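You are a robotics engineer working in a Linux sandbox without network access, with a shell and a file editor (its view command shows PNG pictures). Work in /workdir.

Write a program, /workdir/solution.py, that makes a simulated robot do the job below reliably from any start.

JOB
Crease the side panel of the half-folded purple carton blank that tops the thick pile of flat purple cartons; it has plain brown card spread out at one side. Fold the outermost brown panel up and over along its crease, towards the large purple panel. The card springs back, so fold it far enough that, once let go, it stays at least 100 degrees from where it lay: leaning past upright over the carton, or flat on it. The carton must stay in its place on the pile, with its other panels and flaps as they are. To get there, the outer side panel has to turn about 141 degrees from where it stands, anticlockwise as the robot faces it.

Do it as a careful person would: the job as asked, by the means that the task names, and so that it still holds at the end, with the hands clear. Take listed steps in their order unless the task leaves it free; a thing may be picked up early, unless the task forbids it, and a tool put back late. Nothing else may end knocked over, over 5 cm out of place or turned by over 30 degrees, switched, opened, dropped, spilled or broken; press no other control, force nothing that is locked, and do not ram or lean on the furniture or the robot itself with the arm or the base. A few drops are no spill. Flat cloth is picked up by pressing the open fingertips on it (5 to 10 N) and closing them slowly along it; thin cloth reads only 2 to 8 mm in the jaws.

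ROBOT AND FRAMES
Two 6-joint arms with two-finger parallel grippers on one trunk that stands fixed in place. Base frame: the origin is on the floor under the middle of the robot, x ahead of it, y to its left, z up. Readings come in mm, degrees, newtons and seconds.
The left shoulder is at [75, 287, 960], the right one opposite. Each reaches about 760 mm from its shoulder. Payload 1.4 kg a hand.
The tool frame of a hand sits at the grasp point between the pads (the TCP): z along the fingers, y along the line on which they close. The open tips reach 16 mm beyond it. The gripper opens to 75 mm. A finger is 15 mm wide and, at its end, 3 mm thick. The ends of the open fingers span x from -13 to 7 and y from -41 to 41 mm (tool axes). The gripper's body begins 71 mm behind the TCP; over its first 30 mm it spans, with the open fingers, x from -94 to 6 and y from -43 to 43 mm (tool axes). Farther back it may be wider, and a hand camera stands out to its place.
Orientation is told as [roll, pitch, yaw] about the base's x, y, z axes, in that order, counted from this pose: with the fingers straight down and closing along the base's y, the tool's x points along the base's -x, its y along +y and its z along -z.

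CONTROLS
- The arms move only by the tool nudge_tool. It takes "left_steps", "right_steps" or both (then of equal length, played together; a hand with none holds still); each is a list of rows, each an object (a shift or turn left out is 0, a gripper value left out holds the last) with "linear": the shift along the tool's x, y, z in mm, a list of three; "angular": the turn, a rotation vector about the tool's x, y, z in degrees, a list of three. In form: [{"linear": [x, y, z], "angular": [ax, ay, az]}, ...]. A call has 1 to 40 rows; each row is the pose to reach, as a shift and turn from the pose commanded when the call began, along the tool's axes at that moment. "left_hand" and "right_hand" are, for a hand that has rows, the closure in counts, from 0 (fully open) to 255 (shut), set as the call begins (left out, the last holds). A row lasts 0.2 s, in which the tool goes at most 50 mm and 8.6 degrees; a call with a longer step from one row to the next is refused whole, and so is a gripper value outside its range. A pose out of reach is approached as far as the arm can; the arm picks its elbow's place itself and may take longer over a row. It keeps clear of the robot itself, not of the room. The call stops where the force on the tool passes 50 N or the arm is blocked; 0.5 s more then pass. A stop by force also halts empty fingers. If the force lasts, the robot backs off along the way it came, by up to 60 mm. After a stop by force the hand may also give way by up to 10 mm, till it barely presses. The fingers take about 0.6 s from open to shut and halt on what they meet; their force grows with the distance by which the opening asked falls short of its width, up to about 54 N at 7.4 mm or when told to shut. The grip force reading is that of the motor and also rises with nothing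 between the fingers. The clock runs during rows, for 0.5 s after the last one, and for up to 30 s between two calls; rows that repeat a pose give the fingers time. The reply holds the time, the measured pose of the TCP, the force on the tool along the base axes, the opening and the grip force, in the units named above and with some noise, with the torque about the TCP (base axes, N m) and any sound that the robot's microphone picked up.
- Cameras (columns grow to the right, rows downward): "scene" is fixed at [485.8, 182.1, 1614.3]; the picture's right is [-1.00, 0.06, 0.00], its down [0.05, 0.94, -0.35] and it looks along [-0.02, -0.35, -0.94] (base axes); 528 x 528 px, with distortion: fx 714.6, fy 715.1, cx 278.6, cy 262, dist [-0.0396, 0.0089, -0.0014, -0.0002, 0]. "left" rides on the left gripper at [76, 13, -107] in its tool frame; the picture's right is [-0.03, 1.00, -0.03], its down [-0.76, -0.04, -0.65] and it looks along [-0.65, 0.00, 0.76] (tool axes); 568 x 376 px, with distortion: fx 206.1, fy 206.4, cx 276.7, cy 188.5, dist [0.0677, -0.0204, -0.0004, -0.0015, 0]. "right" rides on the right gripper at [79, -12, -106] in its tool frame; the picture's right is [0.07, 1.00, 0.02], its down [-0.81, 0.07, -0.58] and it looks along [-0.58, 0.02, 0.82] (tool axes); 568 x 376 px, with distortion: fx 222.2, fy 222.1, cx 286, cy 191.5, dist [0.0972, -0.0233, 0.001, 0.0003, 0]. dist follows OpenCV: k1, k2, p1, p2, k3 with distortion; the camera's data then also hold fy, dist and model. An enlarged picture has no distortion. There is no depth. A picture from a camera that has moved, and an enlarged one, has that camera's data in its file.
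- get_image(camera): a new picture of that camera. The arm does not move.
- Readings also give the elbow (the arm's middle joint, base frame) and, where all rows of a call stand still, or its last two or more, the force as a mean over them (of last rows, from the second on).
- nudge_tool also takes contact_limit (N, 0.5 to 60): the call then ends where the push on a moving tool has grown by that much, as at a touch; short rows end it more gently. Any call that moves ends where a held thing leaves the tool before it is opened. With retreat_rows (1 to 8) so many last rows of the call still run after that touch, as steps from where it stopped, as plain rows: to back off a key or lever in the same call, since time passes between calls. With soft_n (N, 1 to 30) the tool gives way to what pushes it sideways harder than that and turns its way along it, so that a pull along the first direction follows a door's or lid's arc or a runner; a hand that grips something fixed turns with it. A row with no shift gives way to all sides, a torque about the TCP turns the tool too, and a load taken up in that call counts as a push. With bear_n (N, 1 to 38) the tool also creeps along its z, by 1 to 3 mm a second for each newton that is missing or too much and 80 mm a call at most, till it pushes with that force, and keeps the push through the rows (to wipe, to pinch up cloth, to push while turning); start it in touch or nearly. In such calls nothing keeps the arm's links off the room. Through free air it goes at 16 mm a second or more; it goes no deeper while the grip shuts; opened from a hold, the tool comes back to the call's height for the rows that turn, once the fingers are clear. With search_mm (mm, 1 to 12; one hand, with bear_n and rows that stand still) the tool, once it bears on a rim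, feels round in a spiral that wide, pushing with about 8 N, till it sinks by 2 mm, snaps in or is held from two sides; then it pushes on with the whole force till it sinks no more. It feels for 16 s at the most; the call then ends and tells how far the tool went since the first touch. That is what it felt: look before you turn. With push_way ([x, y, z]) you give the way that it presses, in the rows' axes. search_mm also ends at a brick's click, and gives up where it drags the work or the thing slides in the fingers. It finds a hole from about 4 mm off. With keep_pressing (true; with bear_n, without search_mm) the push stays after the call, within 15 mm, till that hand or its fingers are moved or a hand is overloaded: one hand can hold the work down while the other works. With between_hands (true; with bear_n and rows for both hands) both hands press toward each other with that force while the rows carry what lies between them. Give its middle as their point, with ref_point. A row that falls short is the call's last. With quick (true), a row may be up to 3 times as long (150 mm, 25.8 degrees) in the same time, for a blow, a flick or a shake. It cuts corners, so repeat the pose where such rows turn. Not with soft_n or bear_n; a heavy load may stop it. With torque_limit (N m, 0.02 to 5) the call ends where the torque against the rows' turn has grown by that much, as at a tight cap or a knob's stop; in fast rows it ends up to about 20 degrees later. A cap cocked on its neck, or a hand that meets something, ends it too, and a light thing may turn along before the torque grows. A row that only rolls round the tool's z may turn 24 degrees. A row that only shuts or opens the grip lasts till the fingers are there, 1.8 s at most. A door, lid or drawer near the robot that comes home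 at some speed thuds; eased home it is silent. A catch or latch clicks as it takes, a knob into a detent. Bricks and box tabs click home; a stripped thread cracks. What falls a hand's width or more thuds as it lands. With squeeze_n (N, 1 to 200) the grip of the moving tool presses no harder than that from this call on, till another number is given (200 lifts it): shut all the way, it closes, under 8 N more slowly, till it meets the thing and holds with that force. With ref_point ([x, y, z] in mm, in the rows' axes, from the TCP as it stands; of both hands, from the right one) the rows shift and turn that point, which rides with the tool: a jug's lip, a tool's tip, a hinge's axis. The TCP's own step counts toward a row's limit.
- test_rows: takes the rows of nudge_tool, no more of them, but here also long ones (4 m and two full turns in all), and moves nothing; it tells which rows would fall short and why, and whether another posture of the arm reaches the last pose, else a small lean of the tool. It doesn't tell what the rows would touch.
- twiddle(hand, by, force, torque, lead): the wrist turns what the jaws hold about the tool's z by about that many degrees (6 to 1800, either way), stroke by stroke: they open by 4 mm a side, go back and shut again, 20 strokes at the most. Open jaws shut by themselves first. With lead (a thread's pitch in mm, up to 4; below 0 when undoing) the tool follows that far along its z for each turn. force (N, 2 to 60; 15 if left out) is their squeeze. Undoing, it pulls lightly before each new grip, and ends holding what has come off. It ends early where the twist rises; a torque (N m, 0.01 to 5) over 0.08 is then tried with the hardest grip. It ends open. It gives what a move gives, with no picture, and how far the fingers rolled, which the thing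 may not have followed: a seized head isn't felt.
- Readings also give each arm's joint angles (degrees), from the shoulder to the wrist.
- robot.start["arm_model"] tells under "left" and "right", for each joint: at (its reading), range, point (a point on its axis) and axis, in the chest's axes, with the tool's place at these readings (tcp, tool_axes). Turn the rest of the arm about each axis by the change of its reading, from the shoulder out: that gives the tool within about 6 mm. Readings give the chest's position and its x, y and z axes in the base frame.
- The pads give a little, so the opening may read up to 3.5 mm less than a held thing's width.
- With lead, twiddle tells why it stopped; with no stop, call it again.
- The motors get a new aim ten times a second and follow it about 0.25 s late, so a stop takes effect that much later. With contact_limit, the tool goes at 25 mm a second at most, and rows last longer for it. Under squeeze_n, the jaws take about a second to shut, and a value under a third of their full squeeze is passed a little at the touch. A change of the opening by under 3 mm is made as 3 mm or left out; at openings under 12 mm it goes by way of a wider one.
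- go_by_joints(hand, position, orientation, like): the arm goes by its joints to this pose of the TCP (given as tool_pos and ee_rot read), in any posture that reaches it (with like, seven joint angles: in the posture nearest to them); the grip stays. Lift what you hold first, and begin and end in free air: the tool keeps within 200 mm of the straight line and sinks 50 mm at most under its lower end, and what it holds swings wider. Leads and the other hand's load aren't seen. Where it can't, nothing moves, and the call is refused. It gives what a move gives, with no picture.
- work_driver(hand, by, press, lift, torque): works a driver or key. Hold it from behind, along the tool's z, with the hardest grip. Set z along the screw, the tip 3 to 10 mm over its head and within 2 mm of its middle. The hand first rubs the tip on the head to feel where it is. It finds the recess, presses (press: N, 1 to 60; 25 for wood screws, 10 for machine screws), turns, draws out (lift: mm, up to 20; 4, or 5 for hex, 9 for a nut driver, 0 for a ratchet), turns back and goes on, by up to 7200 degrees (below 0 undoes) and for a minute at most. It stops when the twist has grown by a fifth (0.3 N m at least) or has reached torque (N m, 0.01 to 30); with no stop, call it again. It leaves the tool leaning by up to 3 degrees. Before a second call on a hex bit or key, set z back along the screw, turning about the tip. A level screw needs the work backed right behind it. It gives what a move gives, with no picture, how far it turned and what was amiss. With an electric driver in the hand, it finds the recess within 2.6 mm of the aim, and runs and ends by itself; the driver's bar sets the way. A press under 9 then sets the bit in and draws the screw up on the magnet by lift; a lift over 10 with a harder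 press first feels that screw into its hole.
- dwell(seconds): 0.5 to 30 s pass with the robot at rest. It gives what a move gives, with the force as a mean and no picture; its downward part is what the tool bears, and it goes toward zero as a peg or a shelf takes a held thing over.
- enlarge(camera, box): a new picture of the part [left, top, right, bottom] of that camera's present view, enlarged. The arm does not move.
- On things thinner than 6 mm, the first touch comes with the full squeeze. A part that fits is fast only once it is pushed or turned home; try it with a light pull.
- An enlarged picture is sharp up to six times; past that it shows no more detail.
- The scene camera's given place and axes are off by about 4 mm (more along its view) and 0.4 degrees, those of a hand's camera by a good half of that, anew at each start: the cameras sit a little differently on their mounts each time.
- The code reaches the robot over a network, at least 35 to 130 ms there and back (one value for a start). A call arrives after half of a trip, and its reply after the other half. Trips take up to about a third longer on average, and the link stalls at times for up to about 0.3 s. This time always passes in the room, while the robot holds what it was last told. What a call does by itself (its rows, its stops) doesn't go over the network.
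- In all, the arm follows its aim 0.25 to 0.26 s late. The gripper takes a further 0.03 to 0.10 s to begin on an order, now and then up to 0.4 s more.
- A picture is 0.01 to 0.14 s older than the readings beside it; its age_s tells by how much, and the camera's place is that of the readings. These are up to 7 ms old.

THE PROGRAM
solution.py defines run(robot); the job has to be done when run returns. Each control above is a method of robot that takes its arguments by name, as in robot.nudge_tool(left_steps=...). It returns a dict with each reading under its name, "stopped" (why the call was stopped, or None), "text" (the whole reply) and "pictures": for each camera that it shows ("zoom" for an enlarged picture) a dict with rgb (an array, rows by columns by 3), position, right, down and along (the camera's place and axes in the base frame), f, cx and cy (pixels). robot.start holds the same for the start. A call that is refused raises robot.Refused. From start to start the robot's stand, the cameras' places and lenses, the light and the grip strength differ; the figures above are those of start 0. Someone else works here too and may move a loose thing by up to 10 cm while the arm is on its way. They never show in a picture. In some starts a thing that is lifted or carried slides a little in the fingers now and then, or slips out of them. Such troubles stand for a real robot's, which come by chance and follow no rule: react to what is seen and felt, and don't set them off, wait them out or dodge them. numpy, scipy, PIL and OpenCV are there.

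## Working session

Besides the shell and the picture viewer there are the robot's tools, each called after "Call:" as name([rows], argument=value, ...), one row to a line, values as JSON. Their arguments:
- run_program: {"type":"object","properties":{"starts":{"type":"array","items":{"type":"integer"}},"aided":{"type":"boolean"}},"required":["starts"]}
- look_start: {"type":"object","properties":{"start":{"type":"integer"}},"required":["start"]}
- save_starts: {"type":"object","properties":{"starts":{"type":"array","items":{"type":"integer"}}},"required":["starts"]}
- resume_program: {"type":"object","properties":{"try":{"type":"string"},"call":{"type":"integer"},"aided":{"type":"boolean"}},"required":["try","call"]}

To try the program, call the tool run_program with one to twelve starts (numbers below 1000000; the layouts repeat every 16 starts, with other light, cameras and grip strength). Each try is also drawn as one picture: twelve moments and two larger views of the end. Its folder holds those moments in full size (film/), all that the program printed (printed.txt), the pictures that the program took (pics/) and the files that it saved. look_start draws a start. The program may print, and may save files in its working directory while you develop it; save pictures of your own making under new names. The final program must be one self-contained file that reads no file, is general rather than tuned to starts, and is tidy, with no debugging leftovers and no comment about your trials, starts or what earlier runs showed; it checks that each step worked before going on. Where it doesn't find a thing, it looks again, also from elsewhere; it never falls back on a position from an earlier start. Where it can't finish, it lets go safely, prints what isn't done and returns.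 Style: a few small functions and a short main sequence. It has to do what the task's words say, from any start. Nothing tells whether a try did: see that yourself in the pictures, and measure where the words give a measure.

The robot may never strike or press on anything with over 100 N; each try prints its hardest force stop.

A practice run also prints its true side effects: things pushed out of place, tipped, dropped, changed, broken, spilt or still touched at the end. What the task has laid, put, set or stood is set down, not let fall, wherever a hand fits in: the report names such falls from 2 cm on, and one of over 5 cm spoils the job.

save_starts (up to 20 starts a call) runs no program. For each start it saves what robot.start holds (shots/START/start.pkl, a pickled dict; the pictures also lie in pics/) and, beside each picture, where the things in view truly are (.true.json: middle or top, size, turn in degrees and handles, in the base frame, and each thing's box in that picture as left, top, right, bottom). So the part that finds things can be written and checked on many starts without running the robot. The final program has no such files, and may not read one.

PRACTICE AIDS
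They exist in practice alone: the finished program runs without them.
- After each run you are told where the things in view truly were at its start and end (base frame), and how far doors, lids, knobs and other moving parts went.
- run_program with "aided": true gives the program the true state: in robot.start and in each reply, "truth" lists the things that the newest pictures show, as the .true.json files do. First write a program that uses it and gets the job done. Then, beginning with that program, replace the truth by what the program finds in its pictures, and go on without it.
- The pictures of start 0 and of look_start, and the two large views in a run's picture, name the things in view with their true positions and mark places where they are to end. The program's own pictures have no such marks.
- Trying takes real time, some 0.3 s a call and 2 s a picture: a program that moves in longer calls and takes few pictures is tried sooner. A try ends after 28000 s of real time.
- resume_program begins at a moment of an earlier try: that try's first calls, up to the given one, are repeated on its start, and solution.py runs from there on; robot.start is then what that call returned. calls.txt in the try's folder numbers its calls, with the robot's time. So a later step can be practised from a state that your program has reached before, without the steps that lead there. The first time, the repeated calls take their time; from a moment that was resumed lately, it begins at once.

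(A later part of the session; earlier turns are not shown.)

Call:
run_program(starts=[0,1])

```text
start 0: the program ran to its end; ended at 60 s after 29 calls; force stops 0; side effects: none; picture: runs/007_start0/film.png
truly, at the start (base frame, mm): outer side panel middle [595.0, -93.0, 794.0], turned to -0.5 degrees (shut 0.0, open 180.0); outer dust flap middle [523.0, -88.0, 794.0], turned to -0.0 degrees (shut 0.0, open 90.0); tuck flap middle [463.0, 176.0, 795.0], turned to -0.0 degrees (shut 0.0, open 90.0); lid panel middle [522.0, 172.0, 795.0], turned to 0.4 degrees (shut 0.0, open -90.0); glue tub middle [621.0, -202.0, 792.0], turned -45.0 degrees; glue tab middle [605.0, 41.0, 796.0], turned to -0.0 degrees (shut 0.0, open 90.0); outer bottom flap middle [661.0, -93.0, 794.0], turned to -0.0 degrees (shut 0.0, open 90.0); carton blank middle [607.0, 71.0, 795.0], turned -94.0 degrees; glued carton middle [581.0, 121.0, 793.0], turned -94.0 degrees; front panel middle [615.0, 164.0, 796.0], turned to 180.0 degrees (shut 180.0, open 0.0); glued carton middle [582.0, 126.0, 791.0], turned -95.0 degrees; glued carton middle [584.0, 122.0, 789.0], turned -94.0 degrees; rag middle [600.0, -353.0, 757.0], its own corners [[550.0, -332.0, 757.0], [567.0, -410.0, 757.0], [657.0, -376.0, 757.0], [635.0, -312.0, 757.0]], 100% lying open; glued carton middle [586.0, 131.0, 786.0], turned -95.0 degrees; glued carton middle [589.0, 123.0, 784.0], turned -93.0 degrees; glued carton middle [587.0, 134.0, 781.0], turned -95.0 degrees
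truly, at the end (base frame, mm): outer side panel middle [600.0, -22.0, 836.0], turned to 121.7 degrees (shut 0.0, open 180.0); tuck flap middle [587.0, -455.0, 858.0], turned to 0.0 degrees (shut 0.0, open 90.0); tuck flap middle [589.0, -455.0, 856.0], turned to 0.0 degrees (shut 0.0, open 90.0); tuck flap middle [463.0, 176.0, 795.0], turned to 0.0 degrees (shut 0.0, open 90.0); lid panel middle [522.0, 172.0, 795.0], turned to 0.1 degrees (shut 0.0, open -90.0); rag middle [600.0, -353.0, 757.0], its own corners [[550.0, -332.0, 757.0], [567.0, -410.0, 757.0], [657.0, -376.0, 757.0], [635.0, -312.0, 757.0]], 100% lying open; lid panel middle [635.0, -492.0, 858.0], turned to 0.5 degrees (shut 0.0, open -90.0); lid panel middle [637.0, -491.0, 857.0], turned to 0.2 degrees (shut 0.0, open -90.0); glue tub middle [621.0, -202.0, 792.0], turned -45.0 degrees; rag middle [638.0, -366.0, 760.0], its own corners [[592.0, -320.0, 758.0], [570.0, -407.0, 758.0], [722.0, -410.0, 757.0], [706.0, -308.0, 772.0]], 100% lying open; outer dust flap middle [552.0, -634.0, 860.0], turned to 0.0 degrees (shut 0.0, open 90.0); outer dust flap middle [554.0, -633.0, 858.0], turned to 0.0 degrees (shut 0.0, open 90.0); front panel middle [614.0, 165.0, 795.0], turned to 180.0 degrees (shut 180.0, open 0.0); outer dust flap middle [529.0, -16.0, 836.0], turned to 0.0 degrees (shut 0.0, open 90.0); glued carton middle [583.0, 126.0, 791.0], turned -95.0 degrees; glued carton middle [581.0, 121.0, 793.0], turned -94.0 degrees
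truly, parts that move: outer side panel turns from 0 (shut) to 180 (open) degrees: -0.5 at the start, -0.8 to 180.1 on the way, 121.7 at the end; outer dust flap turns from 0 (shut) to 90 (open) degrees: -0 at the start, -0 to -0 on the way, 0 at the end; tuck flap turns from 0 (shut) to 90 (open) degrees: -0 at the start, -0 to -0 on the way, 0 at the end; lid panel turns from 0 (shut) to -90 (open) degrees: 0.4 at the start, 0.1 to 0.4 on the way, 0.1 at the end; glue tab turns from 0 (shut) to 90 (open) degrees: -0 at the start, -0.2 to -0 on the way, -0.2 at the end; outer bottom flap turns from 0 (shut) to 90 (open) degrees: -0 at the start, -0 to -0 on the way, -0 at the end; front panel turns from 180 (shut) to 0 (open) degrees: 180 at the start, 180 to 180.1 on the way, 180 at the end; tuck flap turns from 0 (shut) to 90 (open) degrees: 0 at the start, 0 to 0 on the way, 0 at the end
angle 120 [ 0.4  0.1 -1.1  0.   0.   0. ]

start 1: the program ran to its end; ended at 66 s after 30 calls; force stops 0; side effects: none; picture: runs/007_start1/film.png
truly, at the start (base frame, mm): outer side panel middle [700.0, 46.0, 807.0], turned to -0.5 degrees (shut 0.0, open 180.0); tuck flap middle [538.0, 298.0, 808.0], turned to -0.0 degrees (shut 0.0, open 90.0); lid panel middle [598.0, 301.0, 809.0], turned to 0.4 degrees (shut 0.0, open -90.0); outer dust flap middle [629.0, 43.0, 807.0], turned to -0.0 degrees (shut 0.0, open 90.0); glue tab middle [695.0, 181.0, 809.0], turned to -0.0 degrees (shut 0.0, open 90.0); carton blank middle [694.0, 210.0, 808.0], turned -88.0 degrees; glued carton middle [643.0, 256.0, 773.0], turned -121.0 degrees; glued carton middle [643.0, 266.0, 771.0], turned -125.0 degrees
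truly, at the end (base frame, mm): outer side panel middle [698.0, 118.0, 849.0], turned to 121.6 degrees (shut 0.0, open 180.0); tuck flap middle [538.0, 298.0, 808.0], turned to 0.0 degrees (shut 0.0, open 90.0); lid panel middle [598.0, 301.0, 809.0], turned to 0.1 degrees (shut 0.0, open -90.0); front panel middle [690.0, 305.0, 809.0], turned to 180.0 degrees (shut 180.0, open 0.0); outer dust flap middle [627.0, 115.0, 850.0], turned to 0.0 degrees (shut 0.0, open 90.0); glued carton middle [662.0, 258.0, 806.0], turned -87.0 degrees; glued carton middle [663.0, 263.0, 804.0], turned -88.0 degrees; glued carton middle [643.0, 266.0, 771.0], turned -125.0 degrees; glued carton middle [666.0, 268.0, 799.0], turned -88.0 degrees; glued carton middle [665.0, 259.0, 802.0], turned -87.0 degrees; glued carton middle [643.0, 256.0, 773.0], turned -121.0 degrees; glued carton middle [667.0, 271.0, 794.0], turned -88.0 degrees; glued carton middle [665.0, 285.0, 783.0], turned -89.0 degrees; tuck flap middle [740.0, -419.0, 870.0], turned to 0.0 degrees (shut 0.0, open 90.0); tuck flap middle [740.0, -421.0, 871.0], turned to -0.1 degrees (shut 0.0, open 90.0); glued carton middle [670.0, 261.0, 797.0], turned -87.0 degrees
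truly, parts that move: outer side panel turns from 0 (shut) to 180 (open) degrees: -0.5 at the start, -0.8 to 180.1 on the way, 121.6 at the end; tuck flap turns from 0 (shut) to 90 (open) degrees: -0 at the start, -0 to -0 on the way, 0 at the end; lid panel turns from 0 (shut) to -90 (open) degrees: 0.4 at the start, 0.1 to 0.4 on the way, 0.1 at the end; outer dust flap turns from 0 (shut) to 90 (open) degrees: -0 at the start, -0 to -0 on the way, 0 at the end; glue tab turns from 0 (shut) to 90 (open) degrees: -0 at the start, -0.3 to -0 on the way, -0.3 at the end; front panel turns from 180 (shut) to 0 (open) degrees: 180 at the start, 180 to 180.1 on the way, 180 at the end; tuck flap turns from 0 (shut) to 90 (open) degrees: -0 at the start, -0 to -0 on the way, -0 at the end; tuck flap turns from 0 (shut) to 90 (open) degrees: 0 at the start, 0 to 0 on the way, 0 at the end
angle 121 [ 1.3  0.7 -1.   0.   0.   0. ]
```

```bash
cd /workdir; cat runs/007_start1/out.txt | tr -s ' ' | sed 's/\[\] //'; python3 - <<'E'
from PIL import Image
a=Image.open('runs/007_start1/film.png');print(a.size)
E
ls runs/007_start1/film
```

```text
move left t=2.5 miss [ 0.5 0.4 -1.1] [0.2 0.6 0.1] q [-15. -6. 0. 108. 54. 93. 5.] F [2.3, 0.6, 0.0] (0.1s)
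move right t=5.2 miss [-1. -0.2 -0.1] [-0.2 0.5 0. ] q [ -6. -6. 0. 107. 55. 96. 12.] F [2.2, 1.3, 1.4] (0.0s)
take_picture scene (0.1s)
match_edges agree 1.00 [653. 98.6 806.6] (0.0s)
leaf_angle 0 0.89 (0.3s)
move left t=9.7 miss [-1.6 0.2 1.9] [-0.5 -0.1 0.2] q [ 8. 33. 0. 78. 29. 94. 5.] F [-9.1, 1.8, -1.4] (0.0s)
take_picture left (0.0s)
match_edges agree 1.00 [654.5 84.1 812.4] (0.0s)
sight left error [-4.1 11.8 -3.5] [0.5 1. 1.7] (0.9s)
move left t=13.2 miss [-0. 2.3 3.5] [ 0.3 -0.4 0.1] q [ 2. 62. 0. 49. 28. 89. -1.] F [1.5, -0.3, 2.3] (0.1s)
move left t=14.0 miss [-1.6 0.2 -6.6] [ 0.1 0.5 -0.1] q [ 3. 63. 0. 49. 28. 89. -0.] F [-9.4, 0.7, 0.1] (0.0s)
move left t=14.9 miss [-2.6 0.4 -4.4] [ 0.1 0.7 -0. ] q [ 3. 63. 0. 48. 28. 89. -0.] F [-7.9, 0.7, -1.3] (0.0s)
move left t=15.8 miss [ 2.7 -0. 6.1] [-0.1 -0.5 -0. ] q [ 3. 62. 0. 47. 29. 89. -0.] F [-4.3, 0.1, -1.5] (0.0s)
press left 6 sank 20.9 at [674.8 281.8 805.9] F [-9.6, 0.7, 2.6] (0.0s)
press left 6 sank 1.0 at [674.3 282. 804.9] F [-9.6, 1.0, 5.6] (0.0s)
move right t=24.6 miss [-0.3 -4.4 6. ] [-0.2 -0.4 0.3] q [ 36. 43. 0. 92. -26. 98. 58.] F [-7.8, -6.1, 2.2] (0.1s)
take_picture right (0.0s)
match_edges agree 0.93 [650.3 104.3 828.5] (0.0s)
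sight right error [ 6. -3.1 -17. ] [-4.4 2.4 1.7] (0.9s)
move right t=27.1 miss [-0.7 0. -7.9] [-0.2 0.8 0.1] q [ 27. 38. 0. 112. -46. 92. 59.] F [4.5, 3.1, -1.9] (0.0s)
move right t=29.0 miss [ 1.5 3.1 -0.4] [ 0.1 0.2 -0.2] q [ 25. 55. 0. 100. -52. 91. 59.] F [-5.6, -2.3, 3.6] (0.0s)
move right t=30.9 miss [-1.6 -0.5 -0.3] [ 0.2 0.1 -0.1] q [ 30. 61. 0. 87. -45. 95. 60.] F [-3.8, -1.3, 1.3] (0.0s)
move right t=35.4 miss [ 0.4 -0.2 -0.2] [-0.4 0.1 -0.3] q [ 31. 58. 0. 67. -21. 95. 60.] F [-6.6, -4.4, 1.3] (0.1s)
move right t=39.5 miss [1.1 1.5 6. ] [ 0.6 -0.9 -0.1] q [ 36. 77. 0. 39. -11. 96. 62.] F [-5.3, -5.0, 2.9] (0.1s)
move right t=40.4 miss [ 3.1 -0.5 2.3] [ 0.5 -0.7 -0.1] q [ 36. 78. 0. 38. -11. 95. 62.] F [-10.9, -8.9, 2.9] (0.0s)
press right 2.5 sank 5.4 at [671.1 148.1 812.3] F [4.5, 2.8, 2.2] (0.0s)
press right 2.5 sank 0.4 at [671.6 147.4 811.9] F [1.8, 1.5, 1.8] (0.0s)
press right 0 sank -2.5 at [671.4 149.1 814.4] F [-7.2, -5.3, 0.8] (0.0s)
move right t=50.6 miss [-2.1 0.7 -5.1] [-0.3 0.5 0.3] q [ 33. 61. 0. 61. -18. 95. 60.] F [1.6, 1.4, -2.8] (0.1s)
move right t=53.3 miss [-2.3 0.3 -0.8] [0.2 0.1 0.5] q [ 39. 33. 0. 92. -21. 101. 62.] F [-0.2, -1.0, -3.4] (0.1s)
press left 0 sank -3.2 at [674.8 282.6 808.1] F [-7.5, 1.2, 0.6] (0.0s)
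move left t=58.4 miss [ 5. -0. 5.1] [-0. -1.4 -0.1] q [ 3. 41. 0. 60. 40. 89. -0.] F [6.9, -1.0, 1.5] (0.1s)
move left t=61.1 miss [-0.1 -2. 1.6] [ 0.1 -0.1 -0.3] q [-13. -8. 0. 108. 54. 92. 5.] F [1.2, -0.4, -0.2] (0.0s)
move right t=65.6 miss [-0.8 0.9 1.3] [0.1 0.8 0. ] q [ -9. -8. 0. 104. 58. 91. 14.] F [-2.9, 1.6, -0.8] (0.1s)
take_picture scene (0.0s)
match_edges agree 1.00 [654.3 99.3 805.7] (0.0s)
leaf_angle 121 0.85 (0.3s)
(1280, 1000)
00_0s.png
01_5s.png
02_5s.png
03_19s.png
04_25s.png
05_31s.png
06_39s.png
07_46s.png
08_53s.png
09_66s.png
10_66s.png
11_66s.png
```

View /workdir/runs/007_start1/film.png

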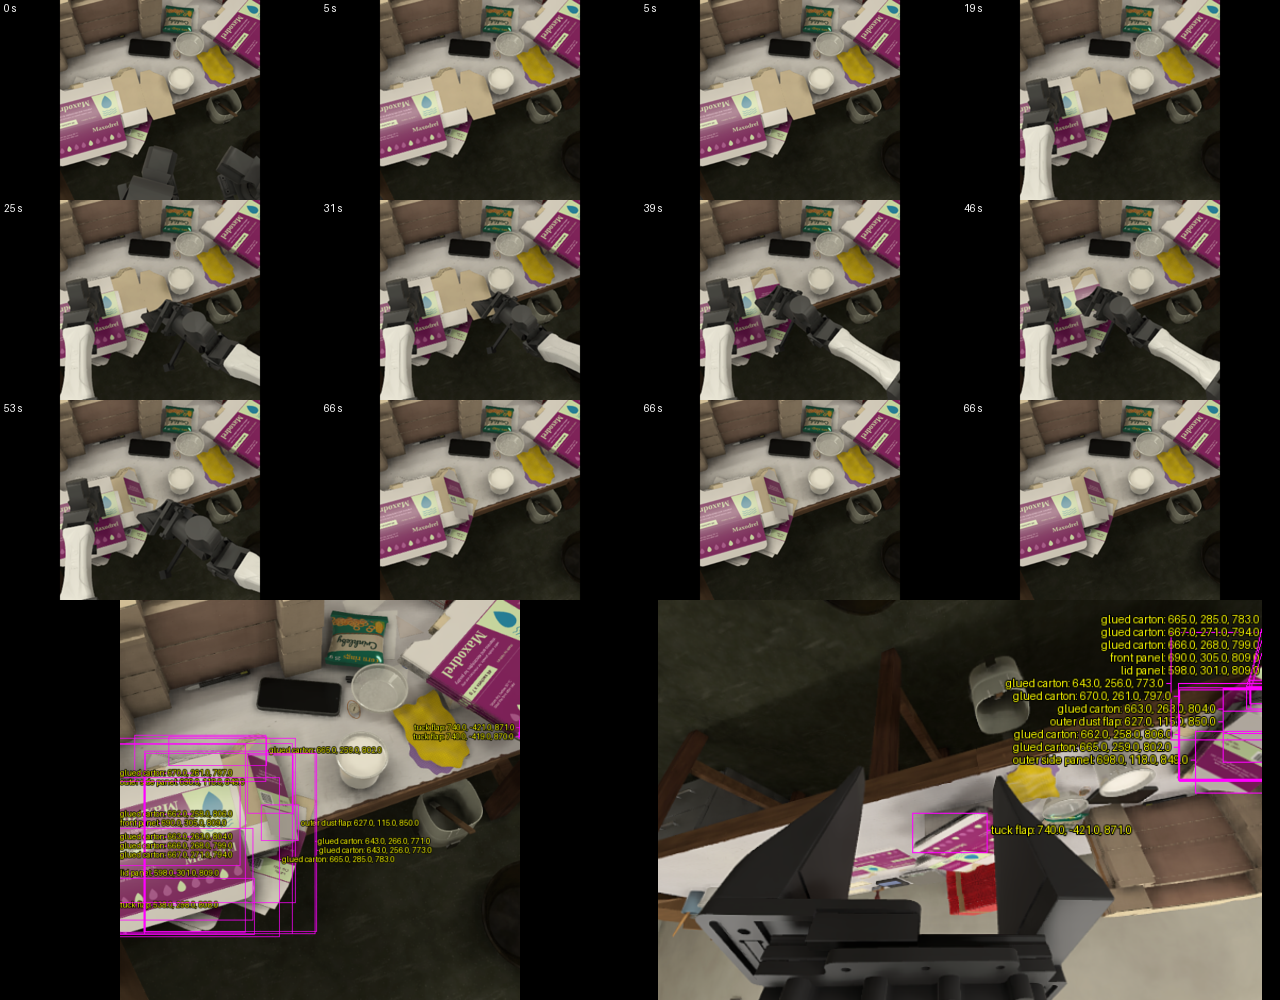

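```bash
cd /workdir && cat dev/main.py
```

```text
"""Crease the outer side panel of the carton blank that tops the pile.

The left hand holds the blank down by its purple panel. The right hand slips one finger
under the brown panel, carries it round its crease and presses it flat. With both hands
clear, the angle at which the panel stays is measured, and the fold is repeated if need be.

Blank frame (mm): the origin is the near end of the crease; x runs along the crease, away
from the robot, y towards the purple panel and z up. The "leaf" is the outer side panel
with its two flaps; its angle is 0 when spread out and 180 when folded flat.
"""
import cv2
import numpy as np
from scipy.optimize import least_squares
from scipy.spatial.transform import Rotation

WANTED_ANGLE = 100      # degrees at which the leaf has to stay
ANGLE_MARGIN = 4        # degrees allowed for the measurement
SHIFT_LIMIT = 12        # mm by which the blank may shift and still count as in place
HOLD_FORCE = 6          # N
CREASE_FORCE = 2.5      # N
ATTEMPTS = 3

# The blank's cut and print, in its own frame.
LEAF = [(0, 0), (-8, -0.5), (-52, -10), (-52, -89), (-8, -89), (-2, -94), (93, -94),
        (98, -92), (125, -59), (138, -50), (138, -14), (93, -2.5)]
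LEAF_PANEL = [(0, 0), (0, -94), (93, -94), (93, 0)]
LEAF_PRINT = [(38, 0), (38, -94), (93, -94), (93, 0)]
BACK = [(0, 0), (158, 1), (158, 40), (140, 62), (139, 95), (93, 95), (88, 81), (5, 81)]
FRONT = [(-94, 328), (-94, 94.5), (0, 94.5), (0, 157), (95, 178.5), (95, 328)]
PATCH = [(0, 94), (93, 94), (93, 178), (0, 157)]
LABEL = [(7, 328), (7, 241), (25, 244), (25, 328)]
DROP = [(83, 131), (64, 117), (50, 113), (38, 119), (34, 131), (38, 143), (50, 149),
        (64, 145), (83, 131)]
SKETCH_AREA = np.array([(-112, -112), (160, 224)])
# Hues, as Lab's a and b.
WHITE, BROWN, PURPLE, GREEN, BLUE = (0, 0), (2, 16), (45, -18), (-14, 12), (-8, -35)

FINGERS_DOWN = np.diag([-1.0, 1, -1])
JOINT_STIFFNESS = np.array([80, 80, 80, 80, 10, 10, 10]) * 1000.0   # N mm per radian
MOVING_JOINTS = [0, 1, 3, 4, 5, 6]


class Trouble(Exception):
    """A step did not work."""


# Geometry: a pose is a 4 x 4 matrix; a twist is a shift and a rotation vector in base axes.

def turn(axes, degrees):
    return Rotation.from_euler(axes, degrees, degrees=True).as_matrix()


def pose(axes=np.eye(3), at=(0, 0, 0)):
    matrix = np.eye(4)
    matrix[:3, :3], matrix[:3, 3] = axes, at
    return matrix


def carry(frame, points):
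    return np.asarray(points, float) @ frame[:3, :3].T + frame[:3, 3]


def gap(start, end):
    """The twist that leads from one pose to another."""
    rotation = Rotation.from_matrix(end[:3, :3] @ start[:3, :3].T)
    return np.r_[end[:3, 3] - start[:3, 3], rotation.as_rotvec()]


def shifted(start, twist):
    return pose(Rotation.from_rotvec(twist[3:]).as_matrix() @ start[:3, :3],
                start[:3, 3] + twist[:3])


def subdivide(poses, step):
    """Poses after the first along this path, at most step mm and 6 degrees apart."""
    path = []
    for start, end in zip(poses, poses[1:]):
        twist = gap(start, end)
        count = 1 + int(max(np.linalg.norm(twist[:3]) / step,
                            np.degrees(np.linalg.norm(twist[3:])) / 6))
        path += [shifted(start, twist * (k + 1) / count) for k in range(count)]
    return path


def heading_of(vector):
    return np.degrees(np.arctan2(vector[1], vector[0]))


def pointing(heading, pitch):
    """Tool axes with the fingers side by side, pitched this far below level."""
    return turn("yz", (pitch - 90, heading)) @ FINGERS_DOWN


# Seeing

def project(picture, points):
    axes = np.array([picture["right"], picture["down"], picture["along"]])
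    local = (points - picture["position"]) @ axes.T
    x, y = (np.clip(local[..., i] / np.maximum(local[..., 2], 1), -2, 2) for i in (0, 1))
    k1, k2, p1, p2, k3 = picture.get("dist", np.zeros(5))
    r = np.minimum(x * x + y * y, 3.5)
    gain = 1 + r * (k1 + r * (k2 + r * k3))
    column = x * gain + 2 * p1 * x * y + p2 * (r + 2 * x * x)
    row = y * gain + 2 * p2 * x * y + p1 * (r + 2 * y * y)
    return np.stack([picture["f"] * column + picture["cx"],
                     picture.get("fy", picture["f"]) * row + picture["cy"]], -1)


def take_picture(robot, camera):
    picture = robot.get_image(camera=camera)["pictures"][camera]
    smooth = cv2.GaussianBlur(np.float32(picture["rgb"]) / 255, (0, 0), 0.8)
    return dict(picture, lab=cv2.cvtColor(smooth, cv2.COLOR_RGB2Lab), fixed=camera == "scene")


def colours_at(picture, pixels):
    """Lab colours at a 2-D array of pixels; NaN outside the picture."""
    return cv2.remap(picture["lab"], np.float32(pixels), None, cv2.INTER_LINEAR,
                     borderValue=(np.nan,) * 3)


def hues_at(picture, points):
    return np.tanh(colours_at(picture, project(picture, points))[..., 1:] / 25)


def grid(low, high, cell):
    xs, ys = (np.arange(a, b, cell) for a, b in zip(low, high))
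    return np.stack(np.meshgrid(xs, ys, [0.0]), -1)[:, :, 0]


def folded(shape, angle):
    """The corners of a flat shape, turned by this angle about the crease."""
    return np.c_[shape, np.zeros(len(shape))] @ turn("x", -angle).T


def sketch(cell, angle=0, eye=(0, 0, 1000)):
    """A grid of points in the blank's plane, and the hues that the eye should see there."""
    shapes = [(BACK, BROWN), (FRONT, PURPLE), (PATCH, GREEN), (DROP, BLUE)]
    inner_face = [(LEAF, BROWN)]
    outer_face = [(LEAF, WHITE), (LEAF_PANEL, GREEN), (LEAF_PRINT, PURPLE)]
    for shape, hue in inner_face if turn("x", -angle)[:, 2] @ eye > 0 else outer_face:
        rays = folded(shape, angle) - eye
        shapes.append(((eye + rays * eye[2] / np.maximum(-rays[:, 2:], 5))[:, :2], hue))
    points = grid(*SKETCH_AREA, cell)
    hues = np.zeros((*points.shape[:2], 2), np.float32)
    for shape, hue in shapes:
        cv2.fillPoly(hues, [np.int32(np.round((shape - SKETCH_AREA[0]) / cell))], hue)
    return points, np.tanh(hues / 25)


def likeness(seen, expected):
    """The correlation of hue maps (the last three axes), over the part that is in view."""
    axes = (-3, -2)
    shown = np.isfinite(seen + expected)
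    count = np.maximum(shown.sum(axes, keepdims=True), 1)
    a, b = (np.where(shown, hues, 0) for hues in (seen, expected))
    a, b = (shown * (hues - hues.sum(axes, keepdims=True) / count) for hues in (a, b))
    ab, aa, bb = (product.sum((*axes, -1)) for product in (a * b, a * a, b * b))
    return ab / np.sqrt(aa * bb + 1e-9)


def search_table(picture, middle, extent, angle):
    """The level frame within this extent of the middle at which the hues match best."""
    corner, hues = sketch(4, angle)
    points = grid(SKETCH_AREA[0] - extent[:2], SKETCH_AREA[1] + extent[:2], 4)
    matches = []
    for rise in np.arange(-extent[2], extent[2] + 1, 40):
        for yaw in range(-36, 37, 3):
            plane = pose(turn("z", yaw), middle + [0, 0, rise])
            seen = np.nan_to_num(hues_at(picture, carry(plane, points)))
            scores = cv2.matchTemplate(seen, hues, cv2.TM_CCOEFF_NORMED)
            _, score, _, (i, j) = cv2.minMaxLoc(np.where(scores < 0.999, scores, 0))
            matches.append((score, plane @ pose(at=points[j, i] - corner[0, 0])))
    return max(matches, key=lambda match: match[0])[1]


def match_hues(picture, frame, angle):
    """Shift and tilt the frame till the hues match: a hand's camera is some degrees off."""
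    points, hues = sketch(8, angle, carry(np.linalg.inv(frame), picture["position"]))
    pivot = picture["position"] + 130 * picture["along"]
    arms = carry(frame, points.reshape(-1, 3)) - pivot
    random = np.random.default_rng(0)
    mean, spread = np.zeros(6), np.diag(np.square([16, 16, 16, 0.06, 0.06, 0.06]))
    for _ in range(12):
        twists = random.multivariate_normal(mean, spread, 300)
        moved = arms @ Rotation.from_rotvec(-twists[:, 3:]).as_matrix() + twists[:, None, :3]
        scores = likeness(hues_at(picture, moved + pivot).reshape(-1, *hues.shape), hues)
        best = twists[np.argsort(scores)[-30:]]
        mean, spread = best.mean(0), 1.5 * np.cov(best.T)
    return shifted(pose(at=pivot), mean) @ pose(at=-pivot) @ frame


def edge_points(angle):
    """Points on the print's edges and, if its angle is given, on the leaf's; their ways."""
    lines = [folded(shape, 0) for shape in (FRONT, LABEL, DROP)]
    if angle is not None:
        lines.append(folded(LEAF, angle))
    points, ways = [], []
    for line in lines:
        for a, b in zip(line, line[1:]):
            length = np.linalg.norm(b - a)
            count = int(length / 5)
            points += [a + (b - a) * (k + 0.5) / count for k in range(count)]
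            ways += [(b - a) / length] * count
    return np.array(points), np.array(ways)


def match_edges(picture, start, angle=None):
    """Fit the frame to the picture's edges; also the share of edge points that agree."""
    points, ways = edge_points(angle)
    restraint = np.array([0.01] * 3 + [2000 if picture["fixed"] else 5] * 2 + [0.01])
    frame = start
    for reach in (12, 8, 5, 3, 3):
        pixels = project(picture, carry(frame, points))
        along = project(picture, carry(frame, points + ways)) - pixels
        across = along[:, ::-1] * [1, -1] / (np.linalg.norm(along, axis=1)[:, None] + 1e-9)
        steps = np.arange(-reach - 1, reach + 1.1, 0.5)
        colours = colours_at(picture, pixels[:, None] + across[:, None] * steps[:, None])
        contrast = np.linalg.norm((colours[:, 4:] - colours[:, :-4]) * [0.4, 1, 1], axis=2)
        shown = np.isfinite(contrast).all(1)
        contrast, steps = np.nan_to_num(contrast), steps[2:-2]
        offsets = steps[np.argmax(contrast * np.exp(-0.5 * (steps / reach) ** 2), 1)]
        sharp = shown & (contrast.max(1) > 3)
        edges = pixels + across * offsets[:, None]

        def misfit(twist):
            misses = project(picture, carry(shifted(start, twist), points)) - edges
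            return np.r_[(misses * across).sum(1)[sharp], restraint * twist]

        fit = least_squares(misfit, gap(start, frame), loss="cauchy", f_scale=reach / 4,
                            x_scale=[1, 1, 1, 0.005, 0.005, 0.005])
        frame = shifted(start, fit.x)
    return frame, (sharp & (abs(offsets) <= 1)).sum() / max(shown.sum(), 60)


def leaf_angle(picture, frame):
    """The leaf's angle that explains the picture best, and how well it does."""
    eye = carry(np.linalg.inv(frame), picture["position"])
    seen = hues_at(picture, carry(frame, grid(*SKETCH_AREA, 2)))
    scores = [likeness(seen, sketch(2, angle, eye)[1]) for angle in range(181)]
    return int(np.argmax(scores)), max(scores)


# Moving

class Arm:
    """One arm, steered by a point at its fingers' end."""

    def __init__(self, robot, side, tip):
        self.robot, self.side, self.tip = robot, side, pose(at=tip)
        self.outward = 1 if side == "left" else -1
        self.reply = robot.start
        self.model = {key: np.array(value) for key, value in robot.start["arm_model"][side].items()}
        self.chest = pose(np.transpose(robot.start["chest axes"]), robot.start["chest position"])
        self.limits = self.model["range"][MOVING_JOINTS].T + [[3], [-3]]
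        self.limits[0, 2] += 18         # keeps the elbow short of straight
        self.command = self.reading()
        self.error = np.zeros(6)        # the twist from the reading to the true pose
        self.lag = np.zeros((2, 6))     # how far each joint trails when falling and rising

    def reading(self):
        axes = turn("xyz", self.reply[f"{self.side}_ee_rot"]) @ FINGERS_DOWN
        return pose(axes, self.reply[f"{self.side}_tool_pos"]) @ self.tip

    def actual(self):
        return shifted(self.reading(), self.error)

    def chain(self, joints):
        """The tip's pose at these joint angles, and its twist per radian of each joint."""
        link, axes, points = self.chest, [], []
        for i, angle in zip(MOVING_JOINTS, joints):
            axis, point = self.model["axis"][i], self.model["point"][i]
            axes.append(link[:3, :3] @ axis)
            points.append(carry(link, point))
            swing = cv2.Rodrigues(axis * np.radians(angle - self.model["at"][i]))[0]
            link = link @ pose(swing, point - swing @ point)
        tip = link @ pose(self.model["tool_axes"].T, self.model["tcp"]) @ self.tip
        return tip, np.c_[np.cross(axes, tip[:3, 3] - points), axes].T

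    def solve(self, goal, guess):
        """Joint angles for a pose of the tip; the hand leans where that helps it reach."""
        weights = np.array([1, 1, 1, 30, 30, 30])
        return least_squares(lambda joints: weights * gap(goal, self.chain(joints)[0]),
                             np.clip(guess, *self.limits),
                             lambda joints: weights[:, None] * np.radians(self.chain(joints)[1]),
                             self.limits, xtol=1e-5, max_nfev=30).x

    def joints(self):
        angles = np.array(self.reply[f"{self.side}_joint angles"])
        return self.solve(self.reading(), angles[MOVING_JOINTS])

    def send(self, postures, step, **options):
        """Command these joint angles one after the other."""
        path = subdivide([self.command] + [self.chain(joints)[0] for joints in postures], step)
        for first in range(0, len(path), 40):
            part = path[first:first + 40]
            to_tool = self.tip @ np.linalg.inv(self.command)
            twists = [gap(np.eye(4), to_tool @ tip @ np.linalg.inv(self.tip)) for tip in part]
            options[f"{self.side}_steps"] = [
                {"linear": twist[:3].tolist(), "angular": np.degrees(twist[3:]).tolist()}
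                for twist in twists]
            self.reply = self.robot.nudge_tool(**options)
            self.command = part[-1]
            if self.reply["stopped"] or "out of reach" in self.reply["text"]:
                self.command = self.reading()
                raise Trouble(f"the {self.side} arm fell short: "
                              f"{self.reply['stopped'] or 'out of reach'}")

    def move(self, *goals, step=30, **options):
        """Take the tip through these true poses, leading each joint by its learnt lag."""
        joints, postures, each = self.joints(), [], np.arange(6)
        for goal in subdivide([self.actual(), *goals], step):
            before, joints = joints, self.solve(shifted(goal, -self.error), joints)
            rising = (joints > before).astype(int)
            postures.append(joints + self.lag[rising, each])
        self.send(postures, 35, **options)
        self.lag[rising, each] = np.clip(postures[-1] - self.joints(), -2, 2)

    def settle(self, *goals, step=10, within=4):
        """Move, then correct till the tip is at the last pose."""
        self.move(*goals, step=step)
        for _ in range(3):
            if self.distance(goals[-1]) < within:
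                return
            self.move(goals[-1], step=step)
        if self.distance(goals[-1]) > 3 * within:
            raise Trouble(f"the {self.side} hand stays {self.distance(goals[-1]):.0f} mm short")

    def distance(self, goal):
        return np.linalg.norm(gap(self.actual(), goal)[:3])

    def press(self, force):
        """Wind the soft joints up so that the tip pushes straight down; how far it sank."""
        joints, height = self.joints(), self.reading()[2, 3]
        torques = -force * self.chain(joints)[1][2]
        self.send([joints + np.degrees(torques / JOINT_STIFFNESS[MOVING_JOINTS])], 6)
        return height - self.reading()[2, 3]

    def step_aside(self):
        self.move(pose(pointing(20 * self.outward, 65), (350, 380 * self.outward, 980)))


# The job

def views(robot, arms):
    """Pictures of the table: from the scene camera, then from the hands' cameras."""
    yield take_picture(robot, "scene")
    for side in (150, 20):
        for arm in arms:
            arm.move(pose(pointing(-20 * arm.outward, 60), (430, side * arm.outward, 1000)))
            picture = take_picture(robot, arm.side)
            arm.step_aside()
            yield picture


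def survey(robot, arms, last=None, expected_angle=0):
    """With the arms aside, find the blank's frame and the leaf's angle."""
    if last is None:
        middle, extent = np.array([600, 0, 800]), np.array([280, 400, 80])
    else:
        middle, extent = last[:3, 3], np.array([140, 140, 0])
    for arm in arms:
        arm.step_aside()
    for picture in views(robot, arms):
        frame = search_table(picture, middle, extent, expected_angle)
        if not picture["fixed"]:
            frame = match_hues(picture, frame, expected_angle)
        frame, agreement = match_edges(picture, frame)
        angle, score = leaf_angle(picture, frame)
        if agreement > 0.7 and score > 0.7:
            return pose(turn("z", heading_of(frame[:3, 0])), frame[:3, 3]), angle
    raise Trouble("the carton blank is not to be seen")


def sight(robot, arm, blank, angle, viewpoint, **options):
    """Learn from the hand's own camera where its tip truly is against the blank."""
    for offset in ((0, 0, 0), (-15, 15, 30), (-30, 0, 60)):
        arm.move(pose(at=offset) @ viewpoint, **options)
        picture = take_picture(robot, arm.side)
        seen, agreement = match_edges(picture, match_hues(picture, blank, angle), angle)
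        error = gap(arm.reading(), blank @ np.linalg.inv(seen) @ arm.reading())
        if agreement > 0.75 and np.linalg.norm(error[:3]) < 60 and np.linalg.norm(error[3:]) < 0.25:
            arm.error = error
            return
    raise Trouble(f"the {arm.side} hand does not see the blank where it lay")


def hold_down(robot, arm, blank, angle):
    """Press both fingertips on the purple panel, clear of where the leaf will land."""
    spot = carry(blank, (45, 180, 0))
    axes = pointing(heading_of(spot - carry(arm.chest, arm.model["point"][0])), 50)
    sight(robot, arm, blank, angle, pose(axes, carry(blank, (-50, 140, 115))),
          **{f"{arm.side}_hand": 130})
    arm.settle(pose(axes, spot + [0, 0, 45]), pose(axes, spot + [0, 0, 14]), step=20)
    arm.press(HOLD_FORCE)
    bears = any(arm.press(HOLD_FORCE) < 3 for _ in range(2))
    if not bears or abs(arm.actual()[2, 3] - spot[2]) > 15:
        raise Trouble("the holding fingers did not come to rest on the blank")


def round_crease(blank, along, radius, angle):
    """A pose of the folding finger: its flat inner face is a ramp parallel to the crease."""
    slant = np.interp(angle, (30, 150), (28, 35))
    axes = turn("zx", (slant, -38)) @ pointing(0, 0) @ turn("z", 90)
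    return blank @ pose(axes, folded([(along, -radius)], angle)[0])


def arc(blank, first, last):
    """The finger's way between two angles. While low, it keeps to the leaf's near end."""
    return [round_crease(blank, np.interp(angle, (-20, 0, 40), (-8, 6, 20)),
                         np.interp(angle, (60, 160), (68, 50)), angle)
            for angle in np.linspace(first, last, 2 + int(abs(last - first) / 10))]


def reach_under(robot, arm, blank, angle):
    """Bring the lower finger of the open hand round the leaf's free edge and under it."""
    sight(robot, arm, blank, angle, round_crease(blank, -75, 75, 80), **{f"{arm.side}_hand": 0})
    arm.move(round_crease(blank, -70, 130, angle + 25))
    arm.settle(round_crease(blank, -30, 122, angle - 12), step=15)
    arm.settle(arc(blank, angle - 20, angle)[0])


def fold_over(robot, arm, blank, angle):
    """Carry the leaf round its crease and press it flat, as it springs back a long way."""
    lifted = min(angle + 65, 165)
    arm.settle(*arc(blank, angle - 20, lifted), within=6)
    arm.settle(*arc(blank, lifted, 170))
    arm.press(CREASE_FORCE)
    if not any(arm.press(CREASE_FORCE) < 2 for _ in range(3)):
        raise Trouble("the panel did not come to lie on the carton")
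    robot.dwell(seconds=2)
    arm.press(0)
    arm.move(*arc(blank, 165, 85), step=10)


def withdraw(arm, blank):
    here = np.linalg.inv(blank) @ arm.actual()
    arm.move(blank @ pose(here[:3, :3], (-80, here[1, 3], here[2, 3])),
             blank @ pose(here[:3, :3], (-90, here[1, 3], 140)), step=20)


def let_go(arm):
    arm.press(0)
    arm.move(pose(at=(0, 0, 20)) @ arm.actual(), pose(at=(-60, 0, 120)) @ arm.actual(), step=15)


def run(robot):
    left, right = arms = Arm(robot, "left", (7, 0, 16)), Arm(robot, "right", (5, -40, 16))
    blank, angle = survey(robot, arms)
    hold_down(robot, left, blank, angle)
    reach_under(robot, right, blank, angle)
    fold_over(robot, right, blank, angle)
    withdraw(right, blank)
    let_go(left)
    after, angle = survey(robot, arms, blank, 120)
    print("angle", angle, gap(blank, after).round(1))
```

```bash
cd /workdir && cat dev/debug.py && cat dev/sheet.py && cat dev/common.py && ls runs runs/007* 
```

```text
# ---- development logging ----
import pickle as _pk, time as _time, traceback as _tb
_out = open("out.txt", "w")
_LOG = []
def _say(*a): print(*a, file=_out, flush=True)
def _wrap(owner, name, after):
    get = owner.get if isinstance(owner, dict) else lambda n: getattr(owner, n)
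    f = get(name)
    def g(*a, **k):
        t = _time.process_time(); r = f(*a, **k); _say(name, after(r, *a), f"({_time.process_time()-t:.1f}s)"); return r
    owner.__setitem__(name, g) if isinstance(owner, dict) else setattr(owner, name, g)
def _tw(t): return f"{t[:3].round(1)} {np.degrees(t[3:]).round(1)}"
def _extra(s): return [k for k in s.reply if not k.startswith(("left_", "right_", "chest")) and "joints allow" not in k and k not in ("stopped", "text", "t", "truth", "pictures")]
_wrap(Arm, "move", lambda r, s, *g: f"{s.side} t={s.reply['t']} miss {_tw(gap(g[-1], s.actual()))} q {np.round(s.reply[s.side+'_joint angles'])} F {s.reply[s.side+'_contact_force']} {_extra(s)}")
_wrap(Arm, "press", lambda r, s, f: f"{s.side} {f} sank {r:.1f} at {s.actual()[:3,3].round(1)} F {s.reply[s.side+'_contact_force']}")
_wrap(globals(), "match_edges", lambda r, *a: f"agree {r[1]:.2f} {r[0][:3,3].round(1)}")
_wrap(globals(), "leaf_angle", lambda r, *a: f"{r[0]} {r[1]:.2f}")
_wrap(globals(), "sight", lambda r, rb, arm, *a: f"{arm.side} error {_tw(arm.error)}")
_wrap(globals(), "take_picture", lambda r, rb, c: (_LOG.append((len(_LOG), c, {"pictures": {c: {k: v for k, v in r.items() if k != "lab"}}})), c)[1])
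_run = run
def run(robot):
    np.set_printoptions(suppress=True)
    try: _run(robot)
    finally: _pk.dump(_LOG, open("log.pkl", "wb"))
import pickle,sys,cv2,numpy as np
from PIL import Image
L=pickle.load(open(sys.argv[1]+'/log.pkl','rb'))
L=[l for l in L if l[1] in('left','right','scene','zoom')]
idx=[int(a) for a in sys.argv[2:]] or range(len(L))
T=[]
for i in idx:
    tag,cam,r=L[i][:3];a=r['pictures'][cam]['rgb'].copy()
    if a.shape[0]==528: a=cv2.resize(a,(376,376))
    b=np.zeros((376,568,3),'u1');b[:a.shape[0],:a.shape[1]]=a
    cv2.putText(b,f'{i} {tag} {cam}',(5,20),0,0.6,(255,255,0),2);T.append(b)
while len(T)%3:T.append(T[0]*0)
Image.fromarray(np.vstack([np.hstack(T[k:k+3]) for k in range(0,len(T),3)])).save('/workdir/pics/a.png')
import json,pickle,numpy as np,cv2
def truth(i):
    T={}
    for c in ['scene','left','right']:
        for t in json.load(open(f'/workdir/shots/{i}/pics/000_{c}.true.json'))['things']:
            T.setdefault(t['name'],t)
    return T
def tframe(T):
    p=T['outer side panel'];o=np.array(p['pivot'],float)
    d=np.array(T['outer dust flap']['pivot'])-o
    yaw=np.arctan2(d[1],d[0])-np.pi/2
    c,s=np.cos(yaw),np.sin(yaw)
    return o,np.array([[c,-s,0],[s,c,0],[0,0,1]])
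def start(i): return pickle.load(open(f'/workdir/shots/{i}/start.pkl','rb'))
def project(pic,P):
    A=np.array([pic['right'],pic['down'],pic['along']]);c=(P-pic['position'])@A.T
    x,y=c[...,0]/c[...,2],c[...,1]/c[...,2]
    k1,k2,p1,p2,k3=pic.get('dist',np.zeros(5));r=x*x+y*y;g=1+r*(k1+r*(k2+r*k3))
    return np.stack([pic['f']*(x*g+2*p1*x*y+p2*(r+2*x*x))+pic['cx'],pic.get('fy',pic['f'])*(y*g+p1*(r+2*y*y)+2*p2*x*y)+pic['cy']],-1)
def rect(pic,o,R,us,vs,w=0):
    U,V=np.meshgrid(us,vs,indexing='ij');P=o+np.stack([U,V,U*0+w],-1)@R.T
    m=project(pic,P).astype('f4');return cv2.remap(pic['rgb'],m[...,0],m[...,1],cv2.INTER_CUBIC)
runs:
002_start1
003_start0
004_start0
005_start5
006_start1
006_start10
006_start3
006_start8
007_start0
007_start1

runs/007_start0:
calls.txt
film
film.png
log.pkl
out.txt
pics
printed.txt
solution.py

runs/007_start1:
calls.txt
film
film.png
log.pkl
out.txt
pics
printed.txt
solution.py
```

```bash
cd /workdir && cat runs/007_start1/out.txt | cut -c1-220 && cat runs/007_start1/calls.txt | cut -c1-160 && cat dev/fake.py
```

```text
move left t=2.5 miss [ 0.5  0.4 -1.1] [0.2 0.6 0.1] q [-15.  -6.   0. 108.  54.  93.   5.] F [2.3, 0.6, 0.0] [] (0.1s)
move right t=5.2 miss [-1.  -0.2 -0.1] [-0.2  0.5  0. ] q [ -6.  -6.   0. 107.  55.  96.  12.] F [2.2, 1.3, 1.4] [] (0.0s)
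take_picture scene (0.1s)
match_edges agree 1.00 [653.   98.6 806.6] (0.0s)
leaf_angle 0 0.89 (0.3s)
move left t=9.7 miss [-1.6  0.2  1.9] [-0.5 -0.1  0.2] q [ 8. 33.  0. 78. 29. 94.  5.] F [-9.1, 1.8, -1.4] [] (0.0s)
take_picture left (0.0s)
match_edges agree 1.00 [654.5  84.1 812.4] (0.0s)
sight left error [-4.1 11.8 -3.5] [0.5 1.  1.7] (0.9s)
move left t=13.2 miss [-0.   2.3  3.5] [ 0.3 -0.4  0.1] q [ 2. 62.  0. 49. 28. 89. -1.] F [1.5, -0.3, 2.3] [] (0.1s)
move left t=14.0 miss [-1.6  0.2 -6.6] [ 0.1  0.5 -0.1] q [ 3. 63.  0. 49. 28. 89. -0.] F [-9.4, 0.7, 0.1] [] (0.0s)
move left t=14.9 miss [-2.6  0.4 -4.4] [ 0.1  0.7 -0. ] q [ 3. 63.  0. 48. 28. 89. -0.] F [-7.9, 0.7, -1.3] [] (0.0s)
move left t=15.8 miss [ 2.7 -0.   6.1] [-0.1 -0.5 -0. ] q [ 3. 62.  0. 47. 29. 89. -0.] F [-4.3, 0.1, -1.5] [] (0.0s)
press left 6 sank 20.9 at [674.8 281.8 805.9] F [-9.6, 0.7, 2.6] (0.0s)
press left 6 sank 1.0 at [674.3 282.  804.9] F [-9.6, 1.0, 5.6] (0.0s)
move right t=24.6 miss [-0.3 -4.4  6. ] [-0.2 -0.4  0.3] q [ 36.  43.   0.  92. -26.  98.  58.] F [-7.8, -6.1, 2.2] [] (0.1s)
take_picture right (0.0s)
match_edges agree 0.93 [650.3 104.3 828.5] (0.0s)
sight right error [  6.   -3.1 -17. ] [-4.4  2.4  1.7] (0.9s)
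move right t=27.1 miss [-0.7  0.  -7.9] [-0.2  0.8  0.1] q [ 27.  38.   0. 112. -46.  92.  59.] F [4.5, 3.1, -1.9] [] (0.0s)
move right t=29.0 miss [ 1.5  3.1 -0.4] [ 0.1  0.2 -0.2] q [ 25.  55.   0. 100. -52.  91.  59.] F [-5.6, -2.3, 3.6] [] (0.0s)
move right t=30.9 miss [-1.6 -0.5 -0.3] [ 0.2  0.1 -0.1] q [ 30.  61.   0.  87. -45.  95.  60.] F [-3.8, -1.3, 1.3] [] (0.0s)
move right t=35.4 miss [ 0.4 -0.2 -0.2] [-0.4  0.1 -0.3] q [ 31.  58.   0.  67. -21.  95.  60.] F [-6.6, -4.4, 1.3] [] (0.1s)
move right t=39.5 miss [1.1 1.5 6. ] [ 0.6 -0.9 -0.1] q [ 36.  77.   0.  39. -11.  96.  62.] F [-5.3, -5.0, 2.9] [] (0.1s)
move right t=40.4 miss [ 3.1 -0.5  2.3] [ 0.5 -0.7 -0.1] q [ 36.  78.   0.  38. -11.  95.  62.] F [-10.9, -8.9, 2.9] [] (0.0s)
press right 2.5 sank 5.4 at [671.1 148.1 812.3] F [4.5, 2.8, 2.2] (0.0s)
press right 2.5 sank 0.4 at [671.6 147.4 811.9] F [1.8, 1.5, 1.8] (0.0s)
press right 0 sank -2.5 at [671.4 149.1 814.4] F [-7.2, -5.3, 0.8] (0.0s)
move right t=50.6 miss [-2.1  0.7 -5.1] [-0.3  0.5  0.3] q [ 33.  61.   0.  61. -18.  95.  60.] F [1.6, 1.4, -2.8] [] (0.1s)
move right t=53.3 miss [-2.3  0.3 -0.8] [0.2 0.1 0.5] q [ 39.  33.   0.  92. -21. 101.  62.] F [-0.2, -1.0, -3.4] [] (0.1s)
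press left 0 sank -3.2 at [674.8 282.6 808.1] F [-7.5, 1.2, 0.6] (0.0s)
move left t=58.4 miss [ 5.  -0.   5.1] [-0.  -1.4 -0.1] q [ 3. 41.  0. 60. 40. 89. -0.] F [6.9, -1.0, 1.5] [] (0.1s)
move left t=61.1 miss [-0.1 -2.   1.6] [ 0.1 -0.1 -0.3] q [-13.  -8.   0. 108.  54.  92.   5.] F [1.2, -0.4, -0.2] [] (0.0s)
move right t=65.6 miss [-0.8  0.9  1.3] [0.1 0.8 0. ] q [ -9.  -8.   0. 104.  58.  91.  14.] F [-2.9, 1.6, -0.8] [] (0.1s)
take_picture scene (0.0s)
match_edges agree 1.00 [654.3  99.3 805.7] (0.0s)
leaf_angle 121 0.85 (0.3s)
1 2.5 s nudge_tool
2 5.2 s nudge_tool
3 5.3 s get_image
4 9.7 s nudge_tool
5 9.8 s get_image
6 13.2 s nudge_tool
7 14.0 s nudge_tool
8 14.9 s nudge_tool
9 15.8 s nudge_tool
10 18.8 s nudge_tool
11 20.3 s nudge_tool
12 24.6 s nudge_tool
13 24.8 s get_image
14 27.1 s nudge_tool
15 29.0 s nudge_tool
16 30.9 s nudge_tool
17 35.4 s nudge_tool
18 39.5 s nudge_tool
19 40.4 s nudge_tool
20 42.0 s nudge_tool
21 42.9 s nudge_tool
22 45.7 s dwell
23 47.8 s nudge_tool
24 50.6 s nudge_tool
25 53.3 s nudge_tool
26 55.7 s nudge_tool
27 58.4 s nudge_tool
28 61.1 s nudge_tool
29 65.6 s nudge_tool
30 65.8 s get_image
# kinematic dry run of the planned poses on saved starts
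import sys,types,time
from common import truth,tframe,start
from main import *
np.set_printoptions(suppress=True,precision=0,linewidth=200)
for i in (0,1,2,3,6,9,15):
    o,R=tframe(truth(i));B=pose(R,o);rb=types.SimpleNamespace(start=start(i))
    a=Arm(rb,'right',(5,-40,16));q=a.joints();s=str(i)
    for g in [round_crease(B,-75,75,80),round_crease(B,-70,130,25),round_crease(B,-30,122,-12),arc(B,-20,0)[0],arc(B,170,180)[-1]]:
        q=a.solve(g,a.solve(g,q));e=gap(g,a.chain(q)[0]);s+=f' | {q[2:4]} {np.linalg.norm(e[:3]):.1f}mm {np.degrees(np.linalg.norm(e[3:])):.1f}d'
    print(s)
```

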